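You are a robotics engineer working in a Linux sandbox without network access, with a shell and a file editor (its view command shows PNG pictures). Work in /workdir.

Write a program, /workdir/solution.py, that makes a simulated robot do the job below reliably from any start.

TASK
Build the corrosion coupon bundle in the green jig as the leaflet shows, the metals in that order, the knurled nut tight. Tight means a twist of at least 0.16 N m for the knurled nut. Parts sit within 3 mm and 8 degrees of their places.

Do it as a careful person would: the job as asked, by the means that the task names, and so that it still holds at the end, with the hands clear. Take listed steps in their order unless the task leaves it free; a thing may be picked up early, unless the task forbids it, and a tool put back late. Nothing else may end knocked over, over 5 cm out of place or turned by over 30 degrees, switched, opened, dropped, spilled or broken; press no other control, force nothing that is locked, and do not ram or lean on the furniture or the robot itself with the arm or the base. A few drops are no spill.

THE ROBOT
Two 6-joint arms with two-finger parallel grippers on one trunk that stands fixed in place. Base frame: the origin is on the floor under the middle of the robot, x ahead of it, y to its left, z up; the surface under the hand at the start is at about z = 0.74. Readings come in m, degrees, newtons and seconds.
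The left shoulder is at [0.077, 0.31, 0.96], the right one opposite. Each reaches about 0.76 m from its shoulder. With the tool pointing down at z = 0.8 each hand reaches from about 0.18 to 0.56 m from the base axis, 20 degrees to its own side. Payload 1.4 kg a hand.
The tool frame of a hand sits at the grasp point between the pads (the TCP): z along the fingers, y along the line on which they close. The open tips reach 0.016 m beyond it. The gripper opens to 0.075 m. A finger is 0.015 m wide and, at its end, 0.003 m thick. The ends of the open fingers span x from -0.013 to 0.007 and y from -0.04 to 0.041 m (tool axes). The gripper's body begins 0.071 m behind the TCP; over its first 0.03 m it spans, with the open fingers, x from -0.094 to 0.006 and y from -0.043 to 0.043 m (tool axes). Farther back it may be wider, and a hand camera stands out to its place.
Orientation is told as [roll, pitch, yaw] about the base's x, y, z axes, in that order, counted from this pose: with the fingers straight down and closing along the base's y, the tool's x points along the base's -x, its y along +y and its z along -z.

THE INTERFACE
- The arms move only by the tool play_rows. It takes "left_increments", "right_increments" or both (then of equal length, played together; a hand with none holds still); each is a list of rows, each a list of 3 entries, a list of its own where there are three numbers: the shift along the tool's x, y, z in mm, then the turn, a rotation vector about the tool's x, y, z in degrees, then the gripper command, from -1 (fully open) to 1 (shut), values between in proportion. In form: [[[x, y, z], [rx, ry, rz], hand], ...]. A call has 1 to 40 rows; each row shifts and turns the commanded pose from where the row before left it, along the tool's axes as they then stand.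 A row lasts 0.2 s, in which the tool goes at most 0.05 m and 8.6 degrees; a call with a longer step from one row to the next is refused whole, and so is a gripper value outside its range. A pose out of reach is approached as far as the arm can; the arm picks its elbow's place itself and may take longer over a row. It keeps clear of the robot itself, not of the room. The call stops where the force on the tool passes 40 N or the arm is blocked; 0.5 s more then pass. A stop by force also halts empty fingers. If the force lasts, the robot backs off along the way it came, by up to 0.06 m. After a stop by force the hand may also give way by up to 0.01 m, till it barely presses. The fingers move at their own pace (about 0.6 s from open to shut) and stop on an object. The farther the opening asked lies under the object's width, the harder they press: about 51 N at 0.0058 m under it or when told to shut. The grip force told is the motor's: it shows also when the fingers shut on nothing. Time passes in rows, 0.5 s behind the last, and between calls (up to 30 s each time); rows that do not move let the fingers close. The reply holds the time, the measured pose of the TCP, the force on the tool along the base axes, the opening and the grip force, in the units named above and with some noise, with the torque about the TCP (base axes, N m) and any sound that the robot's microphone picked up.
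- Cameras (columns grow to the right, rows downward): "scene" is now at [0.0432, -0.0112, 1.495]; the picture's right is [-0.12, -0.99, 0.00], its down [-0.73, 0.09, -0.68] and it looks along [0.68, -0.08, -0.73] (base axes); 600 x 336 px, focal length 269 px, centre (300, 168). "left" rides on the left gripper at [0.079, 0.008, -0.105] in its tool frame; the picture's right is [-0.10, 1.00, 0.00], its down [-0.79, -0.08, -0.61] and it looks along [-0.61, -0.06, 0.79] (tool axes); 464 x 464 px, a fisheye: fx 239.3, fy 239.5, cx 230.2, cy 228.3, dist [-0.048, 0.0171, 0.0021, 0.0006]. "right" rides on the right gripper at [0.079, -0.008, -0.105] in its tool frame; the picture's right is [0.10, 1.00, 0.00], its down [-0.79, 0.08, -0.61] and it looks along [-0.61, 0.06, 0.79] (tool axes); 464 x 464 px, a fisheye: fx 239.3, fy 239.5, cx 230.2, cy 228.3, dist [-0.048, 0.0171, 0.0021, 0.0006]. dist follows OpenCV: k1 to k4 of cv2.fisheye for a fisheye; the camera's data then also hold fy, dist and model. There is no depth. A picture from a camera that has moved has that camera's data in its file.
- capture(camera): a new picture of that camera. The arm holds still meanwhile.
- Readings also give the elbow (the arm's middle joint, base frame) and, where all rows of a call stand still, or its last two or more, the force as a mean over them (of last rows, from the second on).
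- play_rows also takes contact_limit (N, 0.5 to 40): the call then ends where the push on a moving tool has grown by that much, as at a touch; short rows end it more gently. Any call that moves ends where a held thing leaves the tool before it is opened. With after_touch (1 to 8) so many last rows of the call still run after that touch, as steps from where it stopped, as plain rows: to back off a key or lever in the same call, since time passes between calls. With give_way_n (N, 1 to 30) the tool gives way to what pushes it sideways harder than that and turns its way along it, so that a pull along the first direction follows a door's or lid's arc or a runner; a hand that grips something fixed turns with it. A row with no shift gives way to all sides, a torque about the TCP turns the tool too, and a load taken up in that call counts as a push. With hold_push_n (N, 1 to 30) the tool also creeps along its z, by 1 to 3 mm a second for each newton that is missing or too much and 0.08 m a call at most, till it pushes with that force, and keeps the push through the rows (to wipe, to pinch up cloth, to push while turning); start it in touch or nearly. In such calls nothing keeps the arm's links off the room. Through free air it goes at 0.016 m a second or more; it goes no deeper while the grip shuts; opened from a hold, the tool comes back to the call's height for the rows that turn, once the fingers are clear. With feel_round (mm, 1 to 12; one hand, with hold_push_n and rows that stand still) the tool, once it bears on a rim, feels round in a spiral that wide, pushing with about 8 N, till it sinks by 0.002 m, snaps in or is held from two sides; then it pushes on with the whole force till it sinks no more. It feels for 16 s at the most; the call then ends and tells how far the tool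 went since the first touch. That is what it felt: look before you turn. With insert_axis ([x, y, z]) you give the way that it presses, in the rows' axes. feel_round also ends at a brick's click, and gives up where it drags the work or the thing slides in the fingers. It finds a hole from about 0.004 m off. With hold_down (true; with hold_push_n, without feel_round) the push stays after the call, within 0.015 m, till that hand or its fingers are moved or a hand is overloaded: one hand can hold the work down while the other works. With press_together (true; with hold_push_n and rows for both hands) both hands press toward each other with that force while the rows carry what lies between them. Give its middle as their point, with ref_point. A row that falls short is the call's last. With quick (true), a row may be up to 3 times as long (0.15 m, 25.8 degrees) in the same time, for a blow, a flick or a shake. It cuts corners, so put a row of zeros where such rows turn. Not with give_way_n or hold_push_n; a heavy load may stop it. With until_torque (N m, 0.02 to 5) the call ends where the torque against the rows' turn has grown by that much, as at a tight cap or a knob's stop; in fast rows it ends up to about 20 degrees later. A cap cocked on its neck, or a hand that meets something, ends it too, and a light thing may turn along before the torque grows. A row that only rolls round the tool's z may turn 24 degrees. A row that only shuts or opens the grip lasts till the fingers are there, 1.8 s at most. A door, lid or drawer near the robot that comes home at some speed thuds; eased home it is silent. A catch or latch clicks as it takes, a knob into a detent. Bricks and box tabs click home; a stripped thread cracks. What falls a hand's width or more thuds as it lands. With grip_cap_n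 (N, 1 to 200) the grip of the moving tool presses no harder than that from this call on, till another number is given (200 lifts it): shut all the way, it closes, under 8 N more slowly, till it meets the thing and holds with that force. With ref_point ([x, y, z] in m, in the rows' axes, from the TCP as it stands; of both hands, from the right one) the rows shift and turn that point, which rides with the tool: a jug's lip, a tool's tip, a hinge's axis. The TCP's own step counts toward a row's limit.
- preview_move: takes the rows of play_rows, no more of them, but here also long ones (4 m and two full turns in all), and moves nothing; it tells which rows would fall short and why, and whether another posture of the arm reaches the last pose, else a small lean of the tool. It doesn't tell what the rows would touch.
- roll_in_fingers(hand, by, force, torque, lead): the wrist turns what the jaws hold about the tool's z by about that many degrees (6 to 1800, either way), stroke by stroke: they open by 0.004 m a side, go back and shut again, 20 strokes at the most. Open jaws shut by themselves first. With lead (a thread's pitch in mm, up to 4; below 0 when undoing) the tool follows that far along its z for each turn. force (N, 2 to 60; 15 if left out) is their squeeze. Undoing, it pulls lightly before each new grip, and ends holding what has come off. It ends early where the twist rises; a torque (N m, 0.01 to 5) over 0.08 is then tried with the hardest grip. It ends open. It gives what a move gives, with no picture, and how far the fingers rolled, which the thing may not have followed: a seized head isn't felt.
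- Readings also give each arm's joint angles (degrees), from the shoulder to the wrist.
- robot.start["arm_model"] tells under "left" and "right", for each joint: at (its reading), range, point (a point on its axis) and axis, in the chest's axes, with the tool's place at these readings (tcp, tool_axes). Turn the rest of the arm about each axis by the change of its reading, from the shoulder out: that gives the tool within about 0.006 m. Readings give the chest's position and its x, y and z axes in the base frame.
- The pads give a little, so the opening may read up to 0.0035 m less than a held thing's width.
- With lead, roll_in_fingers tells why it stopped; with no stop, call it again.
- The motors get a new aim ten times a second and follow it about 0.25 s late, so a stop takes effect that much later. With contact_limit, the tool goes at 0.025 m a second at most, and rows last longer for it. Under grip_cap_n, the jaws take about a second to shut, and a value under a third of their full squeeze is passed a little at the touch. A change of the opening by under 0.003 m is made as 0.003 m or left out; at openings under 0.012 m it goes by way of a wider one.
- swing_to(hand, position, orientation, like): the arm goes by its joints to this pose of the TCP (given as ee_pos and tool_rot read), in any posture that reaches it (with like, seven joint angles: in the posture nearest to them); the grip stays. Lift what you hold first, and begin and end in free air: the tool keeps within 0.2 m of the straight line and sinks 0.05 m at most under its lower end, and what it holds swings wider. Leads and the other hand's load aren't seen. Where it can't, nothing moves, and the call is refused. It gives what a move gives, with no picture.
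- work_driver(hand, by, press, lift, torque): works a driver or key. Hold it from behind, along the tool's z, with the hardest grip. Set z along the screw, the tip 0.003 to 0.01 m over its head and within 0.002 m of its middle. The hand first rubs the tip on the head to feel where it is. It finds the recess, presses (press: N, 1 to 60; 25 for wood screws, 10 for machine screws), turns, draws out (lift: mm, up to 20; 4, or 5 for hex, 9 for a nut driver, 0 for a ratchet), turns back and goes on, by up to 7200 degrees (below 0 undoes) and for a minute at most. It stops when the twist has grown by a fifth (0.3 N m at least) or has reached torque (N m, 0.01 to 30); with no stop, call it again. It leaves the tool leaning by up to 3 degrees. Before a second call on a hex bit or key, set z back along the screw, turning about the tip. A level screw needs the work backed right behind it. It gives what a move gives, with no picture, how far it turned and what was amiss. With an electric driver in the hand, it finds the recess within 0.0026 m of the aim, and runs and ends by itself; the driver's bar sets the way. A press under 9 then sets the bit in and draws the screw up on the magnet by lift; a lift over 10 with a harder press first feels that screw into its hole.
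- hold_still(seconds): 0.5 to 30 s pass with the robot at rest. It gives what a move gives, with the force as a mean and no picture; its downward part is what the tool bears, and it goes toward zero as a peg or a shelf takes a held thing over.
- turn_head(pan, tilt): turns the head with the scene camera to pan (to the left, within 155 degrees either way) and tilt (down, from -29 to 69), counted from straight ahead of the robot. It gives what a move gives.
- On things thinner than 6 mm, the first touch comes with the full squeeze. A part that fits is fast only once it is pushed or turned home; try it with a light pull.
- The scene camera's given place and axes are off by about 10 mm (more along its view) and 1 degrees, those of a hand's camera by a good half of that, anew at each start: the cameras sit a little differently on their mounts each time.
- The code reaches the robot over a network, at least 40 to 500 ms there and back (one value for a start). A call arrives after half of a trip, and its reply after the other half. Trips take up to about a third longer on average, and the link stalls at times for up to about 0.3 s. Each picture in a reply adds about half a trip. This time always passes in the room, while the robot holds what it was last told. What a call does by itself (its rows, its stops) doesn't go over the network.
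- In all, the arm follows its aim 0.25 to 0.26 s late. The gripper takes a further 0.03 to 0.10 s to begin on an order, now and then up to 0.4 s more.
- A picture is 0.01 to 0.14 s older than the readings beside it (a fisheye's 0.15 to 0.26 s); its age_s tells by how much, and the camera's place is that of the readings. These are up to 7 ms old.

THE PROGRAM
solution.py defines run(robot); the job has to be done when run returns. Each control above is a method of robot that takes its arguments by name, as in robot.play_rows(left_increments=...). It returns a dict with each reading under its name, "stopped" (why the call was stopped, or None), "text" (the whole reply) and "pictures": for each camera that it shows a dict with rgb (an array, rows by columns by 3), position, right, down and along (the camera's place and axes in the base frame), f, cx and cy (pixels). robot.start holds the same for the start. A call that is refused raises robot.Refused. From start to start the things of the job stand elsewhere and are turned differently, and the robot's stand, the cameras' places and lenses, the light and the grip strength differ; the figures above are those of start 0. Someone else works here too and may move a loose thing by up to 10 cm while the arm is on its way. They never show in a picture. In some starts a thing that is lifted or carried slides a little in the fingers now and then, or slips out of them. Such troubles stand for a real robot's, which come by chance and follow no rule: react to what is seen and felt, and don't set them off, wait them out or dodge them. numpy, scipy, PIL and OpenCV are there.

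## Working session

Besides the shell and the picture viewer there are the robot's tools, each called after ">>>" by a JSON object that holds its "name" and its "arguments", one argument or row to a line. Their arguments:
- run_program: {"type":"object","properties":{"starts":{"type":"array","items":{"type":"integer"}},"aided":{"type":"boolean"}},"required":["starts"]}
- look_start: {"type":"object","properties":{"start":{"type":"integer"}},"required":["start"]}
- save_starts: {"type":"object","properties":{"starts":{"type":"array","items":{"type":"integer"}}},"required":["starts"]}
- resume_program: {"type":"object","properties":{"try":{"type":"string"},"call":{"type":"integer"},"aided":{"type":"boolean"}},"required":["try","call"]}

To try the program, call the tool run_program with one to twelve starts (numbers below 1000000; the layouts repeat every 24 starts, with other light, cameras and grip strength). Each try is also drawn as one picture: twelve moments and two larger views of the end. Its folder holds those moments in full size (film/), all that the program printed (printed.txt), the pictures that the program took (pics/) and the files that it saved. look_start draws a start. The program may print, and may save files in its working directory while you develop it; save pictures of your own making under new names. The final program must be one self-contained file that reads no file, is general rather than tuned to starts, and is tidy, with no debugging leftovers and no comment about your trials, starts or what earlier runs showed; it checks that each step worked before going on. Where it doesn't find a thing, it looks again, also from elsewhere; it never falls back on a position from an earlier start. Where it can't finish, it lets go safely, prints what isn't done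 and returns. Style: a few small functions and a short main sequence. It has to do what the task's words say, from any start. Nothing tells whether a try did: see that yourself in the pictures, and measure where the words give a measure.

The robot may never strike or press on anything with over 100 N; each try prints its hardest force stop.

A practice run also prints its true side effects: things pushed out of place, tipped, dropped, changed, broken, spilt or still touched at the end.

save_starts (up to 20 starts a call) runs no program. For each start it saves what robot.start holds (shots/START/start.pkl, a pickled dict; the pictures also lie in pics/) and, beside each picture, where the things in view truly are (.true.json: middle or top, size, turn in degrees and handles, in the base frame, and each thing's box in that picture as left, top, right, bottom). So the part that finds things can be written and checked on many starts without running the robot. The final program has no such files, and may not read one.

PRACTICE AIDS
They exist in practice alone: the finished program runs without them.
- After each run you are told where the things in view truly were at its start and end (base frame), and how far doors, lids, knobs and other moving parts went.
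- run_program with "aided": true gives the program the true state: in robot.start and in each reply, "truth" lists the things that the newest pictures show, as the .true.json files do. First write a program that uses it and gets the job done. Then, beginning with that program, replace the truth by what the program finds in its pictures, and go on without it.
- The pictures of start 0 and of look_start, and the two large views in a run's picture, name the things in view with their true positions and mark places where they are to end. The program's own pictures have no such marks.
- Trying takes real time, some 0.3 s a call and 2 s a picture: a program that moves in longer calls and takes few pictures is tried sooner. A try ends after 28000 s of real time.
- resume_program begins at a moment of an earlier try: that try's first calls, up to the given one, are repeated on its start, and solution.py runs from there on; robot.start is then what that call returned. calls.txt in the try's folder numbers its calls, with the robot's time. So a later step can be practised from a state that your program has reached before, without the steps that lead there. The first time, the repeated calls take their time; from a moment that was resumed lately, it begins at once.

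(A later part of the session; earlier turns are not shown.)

```bash
cd /workdir && wc -l src/*.py && cat src/p1_geometry.py src/p2_kit.py
```

```text
  110 src/dev.py
  285 src/p1_geometry.py
  130 src/p2_kit.py
  330 src/p3_arm.py
  214 src/p4_parts.py
   95 src/p4b_search.py
  417 src/p5_task.py
  169 src/p6_nut.py
 1750 total
from collections import namedtuple
from itertools import islice, product

import cv2
import numpy as np
from scipy.linalg import block_diag
from scipy.ndimage import gaussian_filter1d
from scipy.spatial.transform import Rotation

MM = 1e-3
DEG = np.pi / 180
TABLE_Z = 0.74
UP = np.array([0.0, 0.0, 1.0])


class Trouble(Exception):
    """A step that cannot be finished."""


class Mislaid(Trouble):
    """A part is not where it was thought to be."""


# ---------------------------------------------------------------- geometry

def pose(R=None, p=(0, 0, 0)):
    T = np.eye(4)
    if R is not None:
        T[:3, :3] = R
    T[:3, 3] = p
    return T


def turn(vector):
    return cv2.Rodrigues(np.asarray(vector, float))[0]


def turn_of(R):
    return Rotation.from_matrix(R).as_rotvec()


def inv(T):
    return pose(T[:3, :3].T, -T[:3, :3].T @ T[:3, 3])


def apply(T, points):
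    return np.asarray(points, float) @ T[:3, :3].T + T[:3, 3]


def shifted(T, by):
    return pose(T[:3, :3], T[:3, 3] + by)


def nudged(T, x):
    """T shifted by x[:3] and turned about its own origin by x[3:6]."""
    return pose(turn(x[3:6]) @ T[:3, :3], T[:3, 3] + x[:3])


def gap(A, B):
    """The nudge that takes pose B to pose A."""
    return np.r_[A[:3, 3] - B[:3, 3], turn_of(A[:3, :3] @ B[:3, :3].T)]


def unit(v):
    return v / (np.linalg.norm(v, axis=-1, keepdims=True) + 1e-12)


def heading(angle):
    return np.array([np.cos(angle), np.sin(angle), 0.0])


def yaw_of(P):
    return np.arctan2(P[1, 0], P[0, 0])


def upright(place, yaw=0.0):
    return pose(turn(UP * yaw), place)


def wrap(angle, period=2 * np.pi):
    return (angle + period / 2) % period - period / 2


def tool_axes(yaw, lean, roll=0.0):
    """Fingers leaning from straight down towards the heading yaw."""
    return turn(UP * yaw) @ turn([0, -lean, 0]) @ turn(UP * roll) @ np.diag([-1.0, 1.0, -1.0])


# ---------------------------------------------------------------- pictures

class View:
    """A picture, its lens and the pose T of its camera."""

    def __init__(self, picture):
        self.rgb = np.asarray(picture["rgb"], np.float32)
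        axes = np.array([picture["right"], picture["down"], picture["along"]], float).T
        self.T = pose(Rotation.from_matrix(axes).as_matrix(), picture["position"])
        self.f = np.array([picture["f"], picture.get("fy", picture["f"])])
        self.c = np.array([picture["cx"], picture["cy"]])
        self.k = picture.get("dist")
        self.free = np.ones(self.rgb.shape[:2], np.uint8)
        if self.k is not None:
            v, u = np.indices(self.free.shape)
            self.free[np.hypot(u - self.c[0], v - self.c[1]) > 1.04 * self.f[0]] = 0
        self.free[:3] = self.free[-3:] = self.free[:, :3] = self.free[:, -3:] = 0

    def stretch(self, angle):
        a, k = angle * angle, self.k
        return 1 + a * (k[0] + a * (k[1] + a * (k[2] + a * k[3])))

    def lens(self, X):
        if self.k is None:
            return X[..., :2] / np.maximum(X[..., 2:], 1e-3) * self.f + self.c
        r = np.hypot(X[..., 0], X[..., 1]) + 1e-12
        angle = np.minimum(np.arctan2(r, X[..., 2]), 1.6)
        return X[..., :2] * (angle * self.stretch(angle) / r)[..., None] * self.f + self.c

    def pixels(self, points, T=None):
        return self.lens(apply(inv(self.T if T is None else T), points))

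    def rays(self, uv):
        m = (np.asarray(uv, float) - self.c) / self.f
        depth = np.ones(m.shape[:-1] + (1,))
        if self.k is not None:
            angle = radius = np.linalg.norm(m, axis=-1, keepdims=True) + 1e-12
            for _ in range(6):
                angle = radius / self.stretch(angle)
            m, depth = m * np.sin(angle) / radius, np.cos(angle)
        return unit(np.concatenate([m, depth], -1)) @ self.T[:3, :3].T

    def on_level(self, uv, z):
        rays = self.rays(uv)
        return self.T[:3, 3] + rays * (z - self.T[2, 3]) / np.minimum(rays[..., 2:], -1e-3)

    def sample(self, uv, image=None, how=cv2.INTER_LINEAR):
        image = self.rgb if image is None else image
        flat = np.asarray(uv, np.float32).reshape(-1, 2)
        padded = np.resize(flat, (len(flat) // 512 + 1, 512, 2))
        values = cv2.remap(image, padded, None, how).reshape((-1,) + image.shape[2:])
        return values[:len(flat)].reshape(np.shape(uv)[:-1] + image.shape[2:])

    def shows(self, uv):
        return self.sample(uv, self.free, cv2.INTER_NEAREST) > 0

    def hide(self, points, margin=3):
        """Leave out of use the part of the picture behind the hull of these points."""
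        hull = cv2.convexHull(np.round(self.pixels(points)).astype(np.int32))
        cv2.fillConvexPoly(self.free, hull, 0)
        cv2.polylines(self.free, [hull], True, 0, 2 * margin)


# An outline is an array of edge samples: a point and the edge's direction there.

def line(a, b, n, trim=0.06):
    a, b = np.asarray(a, float), np.asarray(b, float)
    points = a + np.linspace(trim, 1 - trim, n)[:, None] * (b - a)
    return np.stack([points, np.tile(unit(b - a), (n, 1))], 1)


def loop(corners, z, spacing):
    pairs = zip(corners, np.roll(corners, -1, 0))
    return np.vstack([line([*a, z], [*b, z], max(3, int(np.linalg.norm(b - a) / spacing)), 0.12 / max(1, np.linalg.norm(b - a) / 0.025))
                      for a, b in pairs])


def arc(centre, radius, n, middle=0.0, span=2 * np.pi):
    a = middle + span * ((np.arange(n) + 0.5) / n - 0.5)
    out = np.c_[np.cos(a), np.sin(a), 0 * a]
    return np.stack([np.asarray(centre) + radius * out, np.cross(UP, out)], 1)


def flanks(foot, top, radius, eye, n):
    """The two sides of a cylinder as seen from eye."""
    side = radius * unit(np.cross(np.subtract(top, foot), np.subtract(foot, eye)))
    return np.vstack([line(foot - side, top - side, n, 0), line(top + side, foot + side, n, 0)])


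def placed(T, outline):
    return np.stack([apply(T, outline[:, 0]), outline[:, 1] @ T[:3, :3].T], 1)


def rectangle(x0, x1, y0, y1):
    return np.array([(x0, y0), (x1, y0), (x1, y1), (x0, y1)], float)


def drawn(view, outline):
    """Pixels of an outline and the normals to it in the picture."""
    uv = view.pixels(outline[:, 0])
    along = unit(view.pixels(outline[:, 0] + 1e-4 * outline[:, 1]) - uv)
    return uv, np.c_[-along[:, 1], along[:, 0]]


def find_edges(view, uv, normals, reach):
    """Per sample: distance along the normal to the best edge, its strength, its step in brightness."""
    steps = np.arange(-reach - 2, reach + 2.01, 0.5)
    along = np.c_[normals[:, 1], -normals[:, 0]]
    spots = uv[:, None] + steps[:, None] * normals[:, None]
    profile = sum(view.sample(spots + k * along[:, None]) for k in (-0.8, 0, 0.8)) / 3
    slope = 2 * gaussian_filter1d(profile, 1.2, axis=1, order=1)
    size = np.linalg.norm(slope, axis=2)
    peak = np.zeros(size.shape)
    peak[:, 4:-4] = (size[:, 4:-4] >= size[:, 5:-3]) & (size[:, 4:-4] > size[:, 3:-5])
    peak *= size * np.exp(-0.5 * (steps / (0.7 * reach)) ** 2)
    rows, best = np.arange(len(uv)), np.clip(peak.argmax(1), 1, len(steps) - 2)
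    a, b, c = (size[rows, best + k] for k in (-1, 0, 1))
    distance = steps[best] + 0.25 * (a - c) / np.minimum(a - 2 * b + c, -1e-6)
    return distance, b * (peak[rows, best] > 0), slope[rows, best].sum(1) / (np.sqrt(3) * b + 1e-6)


def fit_edges(shots, spread, x=None, reaches=(4, 3, 2, 2), faint=4.0):
    """Fit parameters x (prior: 0 +- spread) so that outlines lie on the pictures' edges.

    shots: pairs of a view and a function from x to the outline in the view's frame.
    Returns x, its covariance and the share of the samples that lie on an edge.
    """
    n = len(spread)
    x = np.r_[np.zeros(n) if x is None else x, 0.0]
    spread = np.r_[spread, 0.15]
    for reach in reaches:
        rows, errors, weights = [], [], []
        for view, outline_of in shots:
            uv, normals = drawn(view, outline_of(x[:n]))
            seen = view.shows(uv)
            if not seen.any():
                continue
            uv, normals = uv[seen], normals[seen]
            distance, strength, step = find_edges(view, uv, normals, reach)
            moves = [((view.pixels(outline_of(x[:n] + d)[seen, 0]) - uv) * normals).sum(1) / 1e-3
                     for d in np.diag(spread[:n]) * 1e-3]
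            rows.append(np.array(moves + [step * spread[n]]).T)
            errors.append(distance - step * x[n])
            weights.append(strength ** 2 / (strength ** 2 + (2 * faint) ** 2) * (strength > faint))
        if not rows:
            return x[:n], np.diag(spread[:n] ** 2), 0.0
        J, error, weight = np.vstack(rows), np.concatenate(errors), np.concatenate(weights)
        dx = np.zeros(n + 1)
        for width in reach * np.array([0.6, 0.4, 0.3, 0.2, 0.2]):
            w = weight / (1 + ((error - J @ dx) / width) ** 2) ** 2 / 0.4 ** 2
            H = J.T @ (J * w[:, None]) + np.eye(n + 1)
            dx = np.linalg.solve(H, J.T @ (w * error) - x / spread)
        x = x + dx * spread
    share = np.mean((np.abs(error - J @ dx) < 0.7) & (weight > 0))
    return x[:n], (np.linalg.inv(H) * np.outer(spread, spread))[:n, :n], share


def edge_maps(view, blur, where=1):
    """For eight directions of the normal, how much of an edge lies near each pixel."""
    smooth = cv2.GaussianBlur(view.rgb, (0, 0), 0.8)
    gx, gy = cv2.Sobel(smooth, cv2.CV_32F, 1, 0), cv2.Sobel(smooth, cv2.CV_32F, 0, 1)
    maps = []
    for a in np.arange(8) * np.pi / 8:
        c, s = np.float32(np.cos(a)), np.float32(np.sin(a))
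        m = np.linalg.norm(gx * c + gy * s, axis=2) - 1.5 * np.linalg.norm(gy * c - gx * s, axis=2)
        m = np.clip(m / 80, 0, 1) * view.free * where
        maps.append(cv2.GaussianBlur(m, (0, 0), blur) - cv2.GaussianBlur(m, (0, 0), 4 * blur))
    return np.array(maps)


def on_edges(view, maps, outline, pivot, nudges):
    """How well an outline lies on the edge maps after each of these nudges about a pivot."""
    normals = drawn(view, outline)[1]
    bins = np.round(np.arctan2(normals[:, 1], normals[:, 0]) / (np.pi / 8)).astype(int) % 8
    turns = Rotation.from_rotvec(-nudges[:, 3:]).as_matrix()
    uv = view.pixels((outline[:, 0] - pivot) @ turns + (pivot + nudges[:, :3])[:, None])
    uv = np.clip(np.round(uv).astype(int), 0, np.array(view.free.shape[::-1]) - 1)
    return maps[bins, uv[..., 1], uv[..., 0]].mean(1)


def search_pose(view, outline, spread, blurs=(4.0, 2.0, 1.0)):
    """The nudge of the camera, within about spread, that best lays an outline on the picture."""
    outline = outline[view.shows(view.pixels(outline[:, 0]))]
    if len(outline) < 10:
        return np.zeros(6)
    outline = outline[::max(1, len(outline) // 150)]
    random, best = np.random.default_rng(0), np.zeros((1, 6))
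    for level, blur in enumerate(blurs):
        maps = edge_maps(view, blur)
        for step in range(3):
            first = level == step == 0
            width = 1.0 if first else 0.35 * 0.72 ** (3 * level + step)
            tries = best[random.integers(len(best), size=3000 if first else 700)]
            tries = np.vstack([best, tries + random.normal(size=tries.shape) * spread * width])
            score = on_edges(view, maps, outline, view.T[:3, 3], -tries) * (1 - 0.004 * ((tries / spread) ** 2).sum(1))
            best = tries[np.argsort(-score)[:24 if level == 0 else 8]]
    return best[0]


# ---------------------------------------------------------------- the kit
# Kit frame: the origin is on the table under the jig's pocket, x away from the robot, y to its left.

TABLE_DEPTH = 0.59
JIG = rectangle(-40, 40, -55, 55) * MM
JIG_TOP = 20 * MM
RACKS = [rectangle(-45.7, 45.5, 89, 381) * MM, rectangle(-45.7, 45.5, -277, -93) * MM]
RACK_TOP = 14 * MM
PINS = np.array([[-16, -20.7, 0], [16, -20.7, 0]]) * MM
PIN_TOP = 90 * MM
POCKET = np.array([heading(k * np.pi / 3)[:2] for k in range(6)]) * 7.85 * MM
PLATE = rectangle(-12.7, 12.7, -25.5, 25.5) * MM
COUPON_PEGS = [np.array([6, 119 + 58 * k, 24]) * MM for k in range(5)]
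END_PLATE_PEGS = [np.array([6, -185 - 58 * k, 24]) * MM for k in range(2)]
PEGS = COUPON_PEGS + END_PLATE_PEGS
ROD_STAND = np.array([6, -125, 3]) * MM
POCKET_FLOOR = 8 * MM
ROD_TOP = 102 * MM
THREAD_START = 95.5 * MM
NUT_SEAT = 90.5 * MM


def box(corners, top, bottom=0.0):
    return [[*corners.min(0)[:2], bottom], [*corners.max(0)[:2], top]]


class Kit:
    """The fixed jig and racks, the parts that lie about, and those built in so far."""

    def __init__(self):
        self.loose, self.built = [], []
        self.pegs, self.first_views = PEGS, []

    def covers(self, place):
        """Whether this place of the table lies under the jig, a rack or one of their screw tabs."""
        for corners in [JIG] + RACKS:
            x, y = np.abs(place[:2] - corners.mean(0)) - np.ptp(corners, axis=0) / 2
            if max(x, y) < 2 * MM or (x < 20 * MM and abs(place[1] - corners[:, 1].mean()) < 10 * MM):
                return True
        return False

    def explains(self, part, P):
        """Whether what looks like this part at P is only another known part, a peg or the rod's stand."""
        known = [other.middle() for other in self.loose + self.built if other is not part and other.kind == part.kind]
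        if part.kind == "ring":
            known += [peg - UP * z * MM for peg in PEGS for z in (0, 6)] + [ROD_STAND + UP * 0.007]
        return any(np.linalg.norm(part.middle(P) - place) < 7 * MM for place in known)

    def boxes(self, but):
        """The lower and upper corners of boxes round everything on the table but these parts."""
        square = rectangle(-1, 1, -1, 1) * MM
        boxes = [box(JIG, JIG_TOP)] + [box(rack, RACK_TOP) for rack in RACKS]
        boxes += [box(square * [62, 9] + [0, corners[:, 1].mean()], 4 * MM) for corners in [JIG] + RACKS]
        boxes += [box(square * 2.3 + pin[:2], PIN_TOP) for pin in PINS]
        boxes += [box(square * half + peg[:2], peg[2] + top * MM) for peg in PEGS for half, top in ((6, 0), (2, 5))]
        for part in self.loose + self.built:
            if part not in but:
                hull = apply(part.P, part.hull())
                boxes.append(box(hull, hull[:, 2].max(), hull[:, 2].min() * (part in self.loose)))
        return np.array(boxes)[:, :1], np.array(boxes)[:, 1:]

    def clearance(self, points, but=()):
        """The least distance of the points from anything on the table, below 0 if inside."""
        low, high = self.boxes(but)
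        outside = np.maximum(low - points, points - high)
        return (np.linalg.norm(np.maximum(outside, 0), axis=2) + np.minimum(outside.max(2), 0)).min()

    def afloat(self, part, P):
        """How far a part at P is from the table and all on it; below 0 if it is sunk into something."""
        hull = apply(P, part.hull())
        return min(self.clearance(hull, [part]), hull[:, 2].min())

    def drop(self, points, but=()):
        """How far the points can sink before one meets the table or what is on it; below 0 if they are too low."""
        low, high = self.boxes(but)
        over = (np.maximum(low - points, points - high)[..., :2] < MM).all(2)
        return (points[:, 2] - (over * high[..., 2]).max(0)).min()

    def in_sight(self, part, eye):
        """Whether nothing on the table stands between the eye and the top of a part."""
        alike = [other for other in self.loose if np.linalg.norm((other.P - part.P)[:3, 3]) < 10 * MM]
        return self.clearance(np.linspace(apply(part.P, UP * part.height), eye, 60)[1:], alike) > 1.5 * MM

    def mask(self, view, part):
        """Leave out of use what stands higher than a part and may hide it."""
        middle = part.middle()
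        for (low,), (high,) in zip(*self.boxes([part])):
            low, high = np.maximum(low, middle - [0.07, 0.07, -0.004]), np.minimum(high, middle + 0.07)
            if (low < high).all():
                view.hide(np.array(list(product(*zip(low, high)))), 1)

    def outline(self, eye):
        edges = [loop(JIG, JIG_TOP, 4 * MM)] + [loop(rack, RACK_TOP, 7 * MM) for rack in RACKS]
        edges += [flanks(pin + UP * 0.028, pin + UP * 0.084, 2.5 * MM, eye, 10) for pin in PINS]
        edges += [loop(PLATE[:, ::-1] + peg[:2], peg[2] + 3 * MM, 6 * MM) for peg in self.pegs]
        for side in (-1, 1):
            if side * eye[1] > 0.085:
                edges.append(line([-0.04, side * 0.055, 0], [0.04, side * 0.055, 0], 12))
        outline = np.vstack(edges)
        return outline[np.linalg.norm(outline[:, 0] - eye, axis=1) < max(0.33, 2 * eye[2])]


def green_spots(view):
    """Centres of green patches, the largest first, each with its area in pixels."""
    rgb = cv2.GaussianBlur(view.rgb, (0, 0), 1)
    rgb = rgb / np.median(rgb[rgb.max(2) > 70], axis=0)
    green = (rgb[..., 1] > 1.5 * rgb[..., 0]) & (rgb[..., 1] > 1.12 * rgb[..., 2]) & (rgb[..., 1] > 0.25)
    green = cv2.morphologyEx(green.astype(np.uint8) * view.free, cv2.MORPH_CLOSE, np.ones((3, 3)))
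    _, _, stats, centres = cv2.connectedComponentsWithStats(green)
    return [(centres[k], stats[k, 4]) for k in 1 + np.argsort(-stats[1:, 4])]


def kit_in_scene(view, kit):
    """The kit's pose in the frame of the view, or None."""
    def outline_at(x):
        return placed(pose(turn(UP * x[2]), [x[0], x[1], 0]), outline)

    outline = kit.outline(np.array([-0.45, 0, 0.75]))
    maps = edge_maps(view, 1.0).max(0)
    best = (0.3, None)
    for centre, area in green_spots(view)[:3]:
        spot = view.on_level(centre, JIG_TOP)
        tries = [np.array([spot[0] + dx, spot[1], yaw * DEG]) for dx in (-0.004, 0, 0.004, 0.008) for yaw in range(-180, 180)]
        first = max(tries, key=lambda x: view.sample(view.pixels(outline_at(x)[:, 0]), maps).mean())
        x, _, share = fit_edges([(view, lambda x: outline_at(first + x))], [0.01, 0.01, 0.05], reaches=(3, 2, 2))
        if area > 100 and share > best[0]:
            best = (share, first + x)
    return None if best[1] is None else pose(turn(UP * best[1][2]), [*best[1][:2], 0])
```

```bash
cd /workdir && cat src/p3_arm.py src/p4_parts.py
```

```text
# ---------------------------------------------------------------- the arms

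JOINTS = [0, 1, 3, 4, 5, 6]
WIDE = 0.075
CRUISE = 0.15
FRICTION = np.array([0.15, 0.4, 0.6, 0.65, 0.55, 0.6]) * DEG
BACK_OFF = np.array([0.9, 0, 0, 0, 1.6, 2.0]) * DEG
MARGIN = np.array([3, 3, 18, 5, 5, 5]) * DEG
STRAIGHT_ELBOW = 22 * DEG
FINGER = np.array([(7.37, 14.91, -31.4), (7.13, 7.51, -13.27), (6.93, 2.69, 14.34),
                   (6.29, 0.35, 14.58), (-4.85, -0.23, 12.6), (-33.3, 1.1, -18.76)]) * MM


class Chain:
    """The nominal kinematics of one arm; frame takes the base frame to the kit's."""

    def __init__(self, start, side):
        model, chest = start["arm_model"][side], np.array(start["chest position"])
        self.zero = np.radians(model["at"])[JOINTS]
        self.low, self.high = np.radians(model["range"])[JOINTS].T
        self.low[2] = STRAIGHT_ELBOW
        self.points = np.array(model["point"])[JOINTS] + chest
        self.axes = unit(np.array(model["axis"])[JOINTS])
        self.tool = pose(Rotation.from_matrix(np.array(model["tool_axes"]).T).as_matrix(), model["tcp"] + chest)
        self.frame = pose(None, -TABLE_Z * UP)

    def forward(self, q):
        """The tool's pose and its Jacobian."""
        R, p = self.frame[:3, :3], self.frame[:3, 3]
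        axes, points = np.empty((2, 6, 3))
        for k in range(6):
            axes[k], points[k] = R @ self.axes[k], R @ self.points[k] + p
            R = R @ turn(self.axes[k] * (q[k] - self.zero[k]))
            p = points[k] - R @ self.points[k]
        T = pose(R, p) @ self.tool
        return T, np.vstack([np.cross(axes, T[:3, 3] - points).T, axes.T])

    def inverse(self, T, q, margin=MARGIN, turning=0.5):
        """The joints that bring the tool nearest to T, and by how much it then misses."""
        weight = np.repeat([1, turning], 3)
        low, high = self.low + margin, self.high - margin
        q = np.clip(q, low, high)
        for _ in range(40):
            now, J = self.forward(q)
            miss, J = gap(T, now) * weight, J * weight[:, None]
            pull = J.T @ miss
            J[:, ((q >= high) & (pull > 0)) | ((q <= low) & (pull < 0))] = 0
            step = np.linalg.solve(J.T @ J + 2e-5 * np.eye(6), J.T @ miss)
            if np.abs(step).max() < 3e-5:
                break
            q = np.clip(q + step * min(1, 0.4 / np.abs(step).max()), low, high)
        return q, np.linalg.norm(miss)


class Errors:
    """How far the tool truly is from its reading: a Gaussian process that learns from pictures."""

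    def __init__(self):
        self.samples, self.values, self.noises = [], [], []

    @staticmethod
    def features(q, T, J, travel):
        whole = np.eye(6)
        whole[:3, 3:] = np.cross(np.eye(3), T[:3, 3]).T
        steady = np.hstack([J * 2.2 * DEG, whole * [0.015, 0.015, 0.003, 0.003, 0.003, 0.015]])
        smooth = np.hstack([J * 0.5 * DEG, np.diag([1, 1, 1, 3, 3, 3]) * MM])
        return q, travel, steady, smooth, J * 0.2 * DEG

    @staticmethod
    def kernel(these, those):
        a, b = [[np.array(column) for column in zip(*samples)] for samples in (these, those)]
        near = np.exp(-0.5 * ((a[0][:, None] - b[0]) ** 2).sum(2) / 0.8 ** 2)
        lately = np.exp(-np.abs(a[1][:, None] - b[1]) / 2.0)
        steady, smooth, drift = (np.vstack(x) @ np.vstack(y).T for x, y in zip(a[2:], b[2:]))
        return steady + smooth * np.kron(near, np.ones((6, 6))) + drift * np.kron(lately, np.ones((6, 6)))

    def learn(self, sample, value, noise):
        for kept, new in ((self.samples, sample), (self.values, value), (self.noises, noise)):
            kept.append(new)
            del kept[12:-30]
        self.weights = np.linalg.inv(self.kernel(self.samples, self.samples) + block_diag(*self.noises))
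        self.gains = self.weights @ np.concatenate(self.values)

    def mean(self, sample):
        return self.kernel([sample], self.samples) @ self.gains if self.samples else np.zeros(6)

    def spread(self, sample):
        covariance = self.kernel([sample], [sample])
        if self.samples:
            cross = self.kernel([sample], self.samples)
            covariance = covariance - cross @ self.weights @ cross.T
        return np.sqrt(np.abs(np.diag(covariance)))


def finger_outline(opening):
    """The fingers' silhouette as their own camera sees it, in the tool frame."""
    edges = []
    for side in (-1, 1):
        corners = (FINGER + [0, opening / 2, 0]) * [1, side, 1]
        edges += [line(corners[k], corners[k + 1], n, trim)
                  for k, (n, trim) in enumerate([(10, 0.12), (10, 0.12), (3, 0.35), (4, 0.25), (14, 0.1)])]
    return np.vstack(edges)


def finger_corners(opening):
    """Corners of convex pieces that make up the two fingers, in the tool frame."""
    cuts = [(14.6, -5, 2.7), (-13, -28, 7.5), (-31, -46, 15), (-52, -75, 25), (-71, -94, 25)]
    cuts = np.array([[(7, 0, z), (7, thick, z), (far, 3, z), (far, 0, z)] for z, far, thick in cuts]) * MM
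    cuts[..., 1] += opening / 2
    return [np.vstack(cuts[k:k + 2]) * [1, side, 1] for side in (-1, 1) for k in range(4)]


def hand_points(opening):
    """Points on the fingers, the gripper's body and its camera, in the tool frame."""
    body = np.array([(x, y, z) for z in (-69, -110) for x, y in rectangle(-97, 10, -62, 62)]) * MM
    camera = np.array([(x, y, z) for y in (-24, 24) for x, z in ((10, -95), (88, -97), (107, -122), (88, -137))]) * MM
    points = []
    for corners in finger_corners(opening) + [body, camera]:
        rims = np.vstack(np.linspace(corners.reshape(2, 4, 3), np.roll(corners.reshape(2, 4, 3), 1, 1), 10).swapaxes(1, 2))
        points.append(np.vstack(np.linspace(rims[:, 0], rims[:, 1], 8)))
    return np.vstack(points)


class Arm:
    """One arm with its camera. Poses are true poses of the tool in the kit frame."""

    def __init__(self, robot, side, kit):
        self.robot, self.side, self.kit = robot, side, kit
        self.sign = 1 if side == "left" else -1
        self.chain, self.errors = Chain(robot.start, side), Errors()
        self.q, self.travel = self.chain.zero, 0.0
        self.read(robot.start)
        self.aim, self.lag = self.q.copy(), None
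        self.opening, self.held, self.grip, self.span = self.width, None, None, None
        self.mount = inv(self.reading) @ View(robot.start["pictures"][side]).T
        self.home = np.array([-35, 0, 85, 84, 90, -35]) * DEG

    def read(self, reply):
        self.reply = reply
        axes = Rotation.from_euler("xyz", reply[self.side + "_tool_rot"], degrees=True).as_matrix()
        self.reading = pose(axes @ tool_axes(0, 0), reply[self.side + "_ee_pos"])
        q = np.radians(reply[self.side + "_joint angles"])[JOINTS]
        q = self.chain.inverse(self.chain.frame @ self.reading, q, -MARGIN / 3)[0]
        self.travel += np.abs(q - self.q).max()
        self.q, self.width = q, reply[self.side + "_width"]

    @property
    def push(self):
        """The upward force on the tool, friction included."""
        return self.reply[self.side + "_contact_force"][2]

    def sample(self, q):
        return self.errors.features(q, *self.chain.forward(q), self.travel)

    def pose_at(self, q):
        return nudged(self.chain.forward(q)[0], self.errors.mean(self.sample(q)))

    @property
    def T(self):
        return self.pose_at(self.q)

    def solve(self, T, q=None, margin=MARGIN, turning=0.5):
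        """The joint readings at which the tool is nearest to T, and by how much it then misses."""
        q = self.q if q is None else q
        for _ in range(3):
            q, miss = self.chain.inverse(nudged(T, -self.errors.mean(self.sample(q))), q, margin, turning)
        return q, miss

    def reaches(self, T, margin=MARGIN):
        from_trunk = np.linalg.norm(apply(inv(self.chain.frame) @ T, [0 * UP, self.mount[:3, 3]])[:, :2], axis=1)
        return (from_trunk > (0.21, 0.15)).all() and self.solve(T, self.home, margin)[1] < 0.5 * MM

    def bearing(self, place):
        """The heading from the shoulder to a place."""
        x, y, _ = place - apply(self.chain.frame, self.chain.points[0])
        return np.arctan2(y, x)

    def over_table(self, x, y, z, yaw, lean):
        """A pose given in the base frame, with y and yaw (degrees) counted to this arm's own side."""
        return self.chain.frame @ pose(tool_axes(self.sign * yaw * DEG, lean * DEG), [x, self.sign * y, TABLE_Z + z])

    def rows(self, aims, step):
        """Rows that lead the command through these joint positions."""
        rows, q, here = [], self.aim, self.chain.forward(self.aim)[0]
        grip = float(np.clip(1 - 2 * self.opening / WIDE, -1, 1))
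        for aim in aims:
            ways = np.array([self.chain.forward(q + s * (aim - q))[1] @ (aim - q) for s in (0, 0.5, 1)])
            n = max(np.linalg.norm(ways[:, :3], axis=1).max() / step, np.linalg.norm(ways[:, 3:], axis=1).max() / (8.3 * DEG))
            for between in np.linspace(q, aim, int(n) + 2)[1:]:
                there = self.chain.forward(between)[0]
                move, here = inv(here) @ there, there
                rows.append((between, [(move[:3, 3] / MM).tolist(), (turn_of(move[:3, :3]) / DEG).tolist(), grip]))
            q = aim
        return rows

    def play(self, aims, step=0.035, rest=0, **options):
        """Command these joint positions in turn; False if the robot broke the move off."""
        aims = [np.clip(aim, self.chain.low + DEG, self.chain.high - DEG) for aim in aims]
        rows = self.rows(aims + (aims or [self.aim])[-1:] * rest, step)
        for first in range(0, len(rows), 40):
            joints, chunk = zip(*rows[first:first + 40])
            self.read(self.robot.play_rows(**{self.side + "_increments": list(chunk)}, **options))
            broken_off = self.reply["stopped"] or "as far as the arm can" in self.reply["text"]
            self.aim = self.q.copy() if broken_off else joints[-1]
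            if broken_off: note("BROKEN OFF", self.reply["stopped"] or self.reply["text"][-400:], self.T[:3, 3] / MM, self.q / DEG)  #DEV
            if self.held and not self.grips(self.span):
                note("LOST", self.held.name, self.width / MM, self.T[:3, 3] / MM)  #DEV
                raise Mislaid(f"the {self.held.name} slipped from the fingers")
            if broken_off:
                return False
        return True

    def grips(self, span):
        return abs(self.width + 1.5 * MM - span) < 2.5 * MM

    def set_opening(self, opening, **options):
        self.opening = opening
        self.play([], rest=1, **options)

    def move(self, T, height=CRUISE):
        """Travel to T in free air, with the tool at this height on the way."""
        if not any(self.play(self.way_to(T, height), rest=2) for _ in range(3)):
            raise Trouble(f"the {self.side} arm was stopped on its way")
        self.aim = self.q + np.clip(self.aim - self.q, -1.6 * FRICTION, 1.6 * FRICTION)
        self.lag = None

    def go_home(self):
        if np.abs(self.q - self.home).max() > 5 * DEG:
            self.move(self.pose_at(self.home))

    def way_to(self, T, height):
        here, goal = self.T, self.solve(T, self.solve(T, self.home)[0], turning=0.05)[0]
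        raised = [self.solve(shifted(A, UP * s * max(0, height - A[2, 3])), q, turning=0.05)[0]
                  for A, q in ((here, self.q), (T, goal)) for s in (0.5, 1)]
        way = [raised[0]]
        for q in np.linspace(raised[1], raised[3], 5):
            A = self.pose_at(q)
            way.append(q if A[2, 3] > height - 0.005 else self.solve(shifted(A, UP * (height - A[2, 3])), q, turning=0.05)[0])
        return [q for q in way + [raised[2]] if np.abs(q - self.q).max() > DEG] + [goal]

    def settle(self, T, lift=0.015):
        """Come to T from above, each joint always from the same side, so that its friction lag repeats."""
        q = self.solve(T, margin=MARGIN / 2)[0]
        up = self.solve(shifted(T, UP * lift), q, MARGIN / 2, 0.1)[0] - q
        first = self.lag is None
        if first:
            self.lag = np.where(BACK_OFF > 0, -1, np.clip(up / (2 * DEG), -1, 1)) * FRICTION
        aim = q - self.lag
        self.play([self.aim + up * (self.T[2, 3] < T[2, 3] + lift / 2), aim + up - BACK_OFF, aim + up - BACK_OFF / 2]
                  + list(np.linspace(aim + up, aim, 6)), 0.012, rest=2)
        self.lag += (self.q - self.aim - self.lag) * (0.9 if first else 0.5)

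    def shift(self, by, step=0.005, **options):
        """Move the command along a straight line."""
        T, n = self.T, int(np.linalg.norm(by) / 0.015) + 1
        joints = [self.q]
        for k in range(1, n + 1):
            joints.append(self.solve(shifted(T, np.multiply(by, k / n)), joints[-1], MARGIN / 2)[0])
        return self.play([self.aim + q - self.q for q in joints[1:]], step, **options)

    def touch_down(self, most, free_push):
        """Lower the hand in small steps till something bears it; free_push is what it reads in free air."""
        limit = np.clip(free_push, 1, 3) + 3
        for _ in range(round(most / 0.002)):
            if self.push < limit:
                self.shift(-UP * 0.002, 0.002)
        touches = self.push >= limit
        if self.push > limit + 12:
            self.shift(UP * 0.001)
        return touches

    def snap(self):
        """A picture from the hand, with the hand itself masked."""
        view = View(self.robot.capture(camera=self.side)["pictures"][self.side])
        view.T = self.mount
        view.bare = view.free.copy()
        for corners in finger_corners(self.width):
            view.hide(corners)
        view.hide(np.array([(x, y, z) for x, z in ((0.009, -0.065), (0.02, -0.15)) for y in (-0.06, 0, 0.06)]))
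        view.T = self.T @ self.mount
        keep(self, view)  #DEV
        return view

    def look(self):
        view = self.snap()
        self.locate(view)
        return view

    def calibrate(self):
        """Find how the camera sits on the hand from pictures of the fingers at two openings."""
        shots = []
        for opening in (0.02, WIDE):
            self.opening = opening
            self.play([], rest=6)
            view = self.snap()
            view.T, view.free = self.mount, view.bare
            shots.append((view, finger_outline(self.width)))
        spread = np.array([4, 4, 4, 7, 7, 7]) * MM
        x = search_pose(view, shots[-1][1], spread)
        x, _, share = fit_edges([(view, lambda x, edges=edges: placed(self.mount @ inv(nudged(self.mount, x)), edges))
                                 for view, edges in shots], spread, x)
        note("mount", round(share, 2), x / MM)  #DEV
        if share > 0.7:
            self.mount = nudged(self.mount, x)
        return share > 0.7

    def locate(self, view):
        """Set the view's pose by the kit's edges and learn the arm's error from it; False if they don't fit."""
        sample = self.sample(self.q)
        T, spread = self.T, self.errors.spread(sample) + np.array([1, 1, 1, 5, 5, 5]) * MM
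        outline = self.kit.outline(view.T[:3, 3])
        if view.shows(view.pixels(outline[:, 0])).sum() < 40:
            return False
        for search in (0, 1, 2):
            view.T = T @ self.mount
            if search or spread[:3].max() > 4 * MM:
                view.T = nudged(view.T, search_pose(view, outline, spread * max(1, search)))
            first = view.T @ inv(self.mount)
            outline = self.kit.outline(view.T[:3, 3])
            x, covariance, share = fit_edges([(view, lambda x: placed(first @ inv(nudged(first, x)), outline))], spread)
            note("locate", search, round(share, 2), gap(nudged(first, x), T) / MM, spread[:3] / MM, np.sqrt(np.diag(covariance))[:3] / MM)  #DEV
            if share > 0.55:
                floor = np.diag(np.array([0.1, 0.1, 0.1, 1, 1, 1]) * MM) ** 2
                self.errors.learn(sample, gap(nudged(first, x), self.chain.forward(self.q)[0]), 4 * covariance + floor)
                break
        view.T = self.T @ self.mount
        keep(self, view, outline)  #DEV
        return share > 0.55


# ---------------------------------------------------------------- the parts
# A part's frame has its origin in the middle of its underside and z along its hole.

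def prism_outline(corners, bottom, top, eye, spacing):
    edges = [loop(corners, top, spacing)]
    for a, b in zip(corners, np.roll(corners, -1, 0)):
        if unit(np.array([b[1] - a[1], a[0] - b[0]])) @ (eye[:2] - a) > 0.3 * np.linalg.norm(eye):
            edges.append(line([*a, bottom], [*b, bottom], int(np.linalg.norm(b - a) / spacing) + 1, 0.15))
    return np.vstack(edges)


class Part:
    """P is where it is. The fingers close across its span, along its y, their tips above its underside and behind its hole.

    It stands if it is upright on the table or in its place on a rack.
    Spreads of a pose are in mm along and mrad about the part's own axes; leeway is the one for searches.
    """
    tips, behind, two_sided, steady = 0.0, 5 * MM, False, 30 * DEG
    stands, astray, missed_at = True, False, ()

    def __init__(self, place, yaw=0.0, name=None):
        self.P, self.name = upright(place, yaw), name or self.name

    def middle(self, P=None):
        return apply(self.P if P is None else P, UP * self.height / 2)

    def misses(self, P):
        """How often it has been missed at about this pose."""
        return sum(np.linalg.norm(self.middle(P) - place) < 10 * MM for place in self.missed_at)

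    def racked(self):
        return self.stands and any(np.linalg.norm(self.P[:3, 3] - place) < 4 * MM for place in PEGS + [ROD_STAND])

    def rest_at(self, P):
        """Take a pose as found, and make it exact where the part is about level or a round part lies on its side."""
        middle, R, self.stands = self.middle(P), P[:3, :3], False
        if self.two_sided and R[2, 2] < 0:
            R = R @ turn([np.pi, 0, 0])
        if R[2, 2] > 0.96 and np.ptp(self.hull() @ R[2]) < self.height + 3 * MM:
            R, foot = turn(UP * yaw_of(R)), middle - UP * self.height / 2
            for place in [foot * [1, 1, 0]] + {"plate": PEGS, "rod": [ROD_STAND]}.get(self.kind, []):
                if np.linalg.norm(foot - place) < 3.5 * MM:
                    middle[2], self.stands = place[2] + self.height / 2, True
        elif self.kind != "plate":
            across = unit(np.cross(UP, R[:, 2]))
            R = np.c_[across, np.cross(R[:, 2], across), R[:, 2]]
        self.P = pose(R, middle - self.middle(pose(R)))

    def seen_from(self, view, P):
        return self.outline(apply(inv(P), view.T[:3, 3]))

    def shade(self, views, P):
        """The colour of the part, if it is at P, in logarithms and against that of the table."""
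        spots = apply(P, self.inside())
        return np.median([np.log(np.median(view.sample(view.pixels(spots)), 0) + 10) - np.log(np.median(view.rgb[view.free > 0], 0) + 10)
                          for view in views], 0)

    def likeness(self, views, P):
        """From 0 to 1, how well the colour at P matches the one that this part had at first."""
        off = self.shade(views, P) - self.colour
        return 1 / (1 + (off.mean() / 0.8) ** 2 + (off.std() / 0.15) ** 2)

    def fit(self, views, P, spread, reaches=(5, 3, 2, 2)):
        """Refine a pose within spread; also tells the share of the outline that then lies on edges."""
        shots = [(view, lambda x, edges=self.seen_from(view, P): placed(P @ nudged(np.eye(4), x), edges)) for view in views]
        x, _, share = fit_edges(shots, np.array(spread) * MM, reaches=reaches, faint=2.5)
        if len(views) == 1: note("fit", self.name, round(share, 2), x / MM)  #DEV
        if len(views) == 1: keep(None, views[0], shots[0][1](x))  #DEV
        return P @ nudged(np.eye(4), x), share


class Ring(Part):
    kind, leeway = "ring", np.array([4, 4, 4, 150, 150, 0])

    def outline(self, eye):
        radius, front = self.span / 2, np.arctan2(eye[1], eye[0])
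        ends = UP * self.height, UP * self.collar
        near, far, bore = (*ends, ends[0]) if eye[2] > self.height / 2 else (*ends[::-1], 0 * UP)
        return np.vstack([arc(near, radius, 32), arc(bore, self.hole / 2, 16), arc(far, radius, 12, front, 2.6),
                          flanks(near + (far - near) / 4, far, radius, eye, 3)])

    def inside(self):
        return arc(UP * (self.height + self.collar) / 2, (self.span + self.hole) / 4, 12)[:, 0]

    def rests(self):
        lying = [turn(UP * yaw) @ turn([0, np.pi / 2, 0]) for yaw in np.arange(0, 360, 30) * DEG]
        return [np.eye(3)] * 2 + (lying[:6] if self.two_sided else lying + [turn([np.pi, 0, 0])] * 2)

    def hull(self):
        return np.vstack([arc(UP * z, self.span / 2, 16)[:, 0] for z in (0, self.height)])

    def pinches(self):
        """Ways to hold it: the point between the pads, the line on which they close, the span there and a cost."""
        ways = [(UP * (self.height + self.collar) / 2, heading(a * DEG), self.span, 0) for a in range(0, 360, 15)]
        return ways + [(UP * self.height / 2, side * UP, self.height, 0) for side in (-1, 1)]


class Spacer(Ring):
    name, span, hole, height, collar, two_sided = "spacer", 14 * MM, 6.6 * MM, 8 * MM, 0.0, True


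class Nut(Ring):
    name, span, hole, height, collar, behind = "knurled nut", 26 * MM, 6.1 * MM, 13 * MM, 4 * MM, 7.5 * MM


class Plate(Part):
    kind, leeway = "plate", np.array([4, 4, 4, 150, 150, 150])
    span, height, tips, two_sided, steady = 51 * MM, 3 * MM, -2.5 * MM, True, 50 * DEG

    def outline(self, eye):
        return np.vstack([prism_outline(PLATE, 0, self.height, eye, 2 * MM), arc(UP * self.height, 3.3 * MM, 14)])

    def inside(self):
        return [(x * MM, y * MM, 1.5 * MM) for x in (-7, 0, 7) for y in (-18, -10, 10, 18)]

    def rests(self):
        slopes = [np.eye(3)] + [turn(heading(a * DEG) * 0.5) for a in (0, 90, 180, 270)]
        return [turn(UP * yaw) @ slope for yaw in np.arange(0, 180, 20) * DEG for slope in slopes]

    def hull(self):
        return np.vstack([np.c_[PLATE, np.full(4, z)] for z in (0, self.height)] + [loop(PLATE, 0, 4 * MM)[:, 0]])

    def pinches(self):
        ways = [(x, 0, a, self.span, abs(x) * 2) for x in (0, -6, 6) for a in (90, 270)]
        ways += [(0, y, a, 25.4 * MM, 10 + abs(y)) for y in (0, -8, 8, -16, 16) for a in (0, 180)]
        return [(np.array([x, y, 1.5]) * MM, heading(a * DEG), span, cost) for x, y, a, span, cost in ways]


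class Rod(Part):
    kind, leeway = "rod", np.array([1.5, 3, 10, 60, 50, 0])
    name, span, height, tips, steady = "tie rod", 6 * MM, 94 * MM, 72 * MM, 2 * DEG

    def outline(self, eye):
        head = loop(POCKET * 0.955, 12 * MM, 1.2 * MM)
        behind = unit(head[:, 0, :2]) @ unit(eye[:2]) < -0.88
        edges = [head[~behind], flanks(UP * 0.02, UP * 0.09, self.span / 2, eye, 16)]
        if eye[2] < 0.6 * np.linalg.norm(eye) + 0.02:
            front = np.arctan2(eye[1], eye[0])
            edges = [edges[1], flanks(UP * 0.002, UP * 0.01, 7 * MM, eye, 6), arc(UP * self.height, 2.5 * MM, 4, front, 2.6)]
            edges += [arc(UP * z, 7 * MM, 8, front, 2.4) for z in (0, 12 * MM)]
        return np.vstack(edges)

    def inside(self):
        return np.linspace(UP * 0.005, UP * 0.09, 12)

    def rests(self):
        standing = [turn(UP * yaw) for yaw in np.arange(0, 360, 70) * DEG]
        return standing + [turn(UP * yaw) @ turn([0, 93 * DEG, 0]) for yaw in np.arange(0, 360, 8) * DEG]

    def hull(self):
        return np.vstack([arc(UP * z, self.span / 2 if z > 0.012 else 7 * MM, 4, np.pi / 4)[:, 0] for z in np.linspace(0, self.height, 20)])

    def pinches(self):
        return [(UP * z * MM, heading(a * DEG), self.span, abs(z - 68) / 2) for z in (68, 53, 82, 38, 24) for a in range(0, 360, 12)]


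class RodTip(Part):
    """The free end of the rod that stands in the jig; its origin is on the end face."""
    name = "rod tip"

    def outline(self, eye):
        back = np.arctan2(-eye[1], -eye[0])
        return np.vstack([arc([0, 0, 0], 2 * MM, 8, back, 2.4), flanks(-UP * 0.012, -UP * 0.0015, 3 * MM, eye, 8)])


def flattened(view, centre, half, z):
    """The picture laid on the level z, one pixel to the millimetre: colours, where they are known, and the places."""
    steps = np.arange(-half, half + MM / 2, MM)
    places = np.stack(np.broadcast_arrays(centre[0] + steps[:, None], centre[1] + steps, z), -1)
    uv = view.pixels(places)
    return np.log(view.sample(uv) + 10), view.shows(uv), places


def around(image, radius, n=12):
    """The image as seen radius pixels away in each of n directions."""
    moves = [np.float32([[1, 0, x], [0, 1, y]]) for x, y, _ in arc([0, 0, 0], radius, n)[:, 0]]
    return np.array([cv2.warpAffine(image, move, image.shape[::-1], borderMode=cv2.BORDER_REPLICATE) for move in moves])


def bare_table(colours, known):
    """The wide plain areas of a flattened picture."""
    smooth = cv2.GaussianBlur(colours, (0, 0), 1.0)
    slope = np.hypot(*(np.abs(cv2.Sobel(smooth, cv2.CV_32F, k, 1 - k)).max(2) for k in (0, 1))) / 8
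    plain = cv2.erode(((slope < 0.018) & known).astype(np.uint8), np.ones((5, 5)))
    _, labels, stats, _ = cv2.connectedComponentsWithStats(plain, connectivity=4)
    room = cv2.distanceTransform(plain, cv2.DIST_L2, 3)
    return np.isin(labels, [k for k in np.unique(labels[room > 22]) if stats[k, 4] > 3000])


def rings_in(view, ring, kit):
    """The spacers, or nuts, that stand on the table in this view."""
    colours, known, places = flattened(view, view.T[:3, 3] + 0.1 * view.T[:3, 2], 0.28, ring.height)
    light = cv2.GaussianBlur(colours.mean(2), (0, 0), 0.8)
    radius = ring.span / 2 / MM
    rim = around(light, (radius + 3.3) / 2)
    hole = np.sort(rim, 0)[1] - light
    if ring is Nut:
        yellow = cv2.GaussianBlur(colours[..., :2].mean(2) - colours[..., 2], (0, 0), 1.5)
        face = np.maximum(*(around(image, radius - 4).min(0) - np.sort(around(image, radius + 10), 0)[-3] for image in (yellow, light)))
        score = 2 * np.minimum(hole, face)
    else:
        score = np.minimum(hole, 4 * (rim.mean(0) - np.median(around(light, radius + 3), 0)))
    table = around(bare_table(colours, known).astype(np.float32), radius + 16, 16).mean(0)
    seen = around(known.astype(np.float32), radius).min(0) > 0.5
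    by_the_kit = (np.abs(places[..., 0]) < 0.07) & (np.abs(places[..., 1] - 0.05) < 0.35)
    score[~seen | ((table < 0.2) & ~by_the_kit)] = 0
    peaks = (score == cv2.dilate(score, np.ones((13, 13)))) & (score > 0.12)
    rings = [ring(place * [1, 1, 0]) for place in places[peaks] if not kit.covers(place)]
    rings = [part for part in rings if kit.in_sight(part, view.T[:3, 3])]
    for part in rings:
        part.P, part.share = part.fit([view], part.P, (2, 2, 0.5, 1, 1, 1), (2, 2))
    return [part for part in rings if part.share > 0.62]
```

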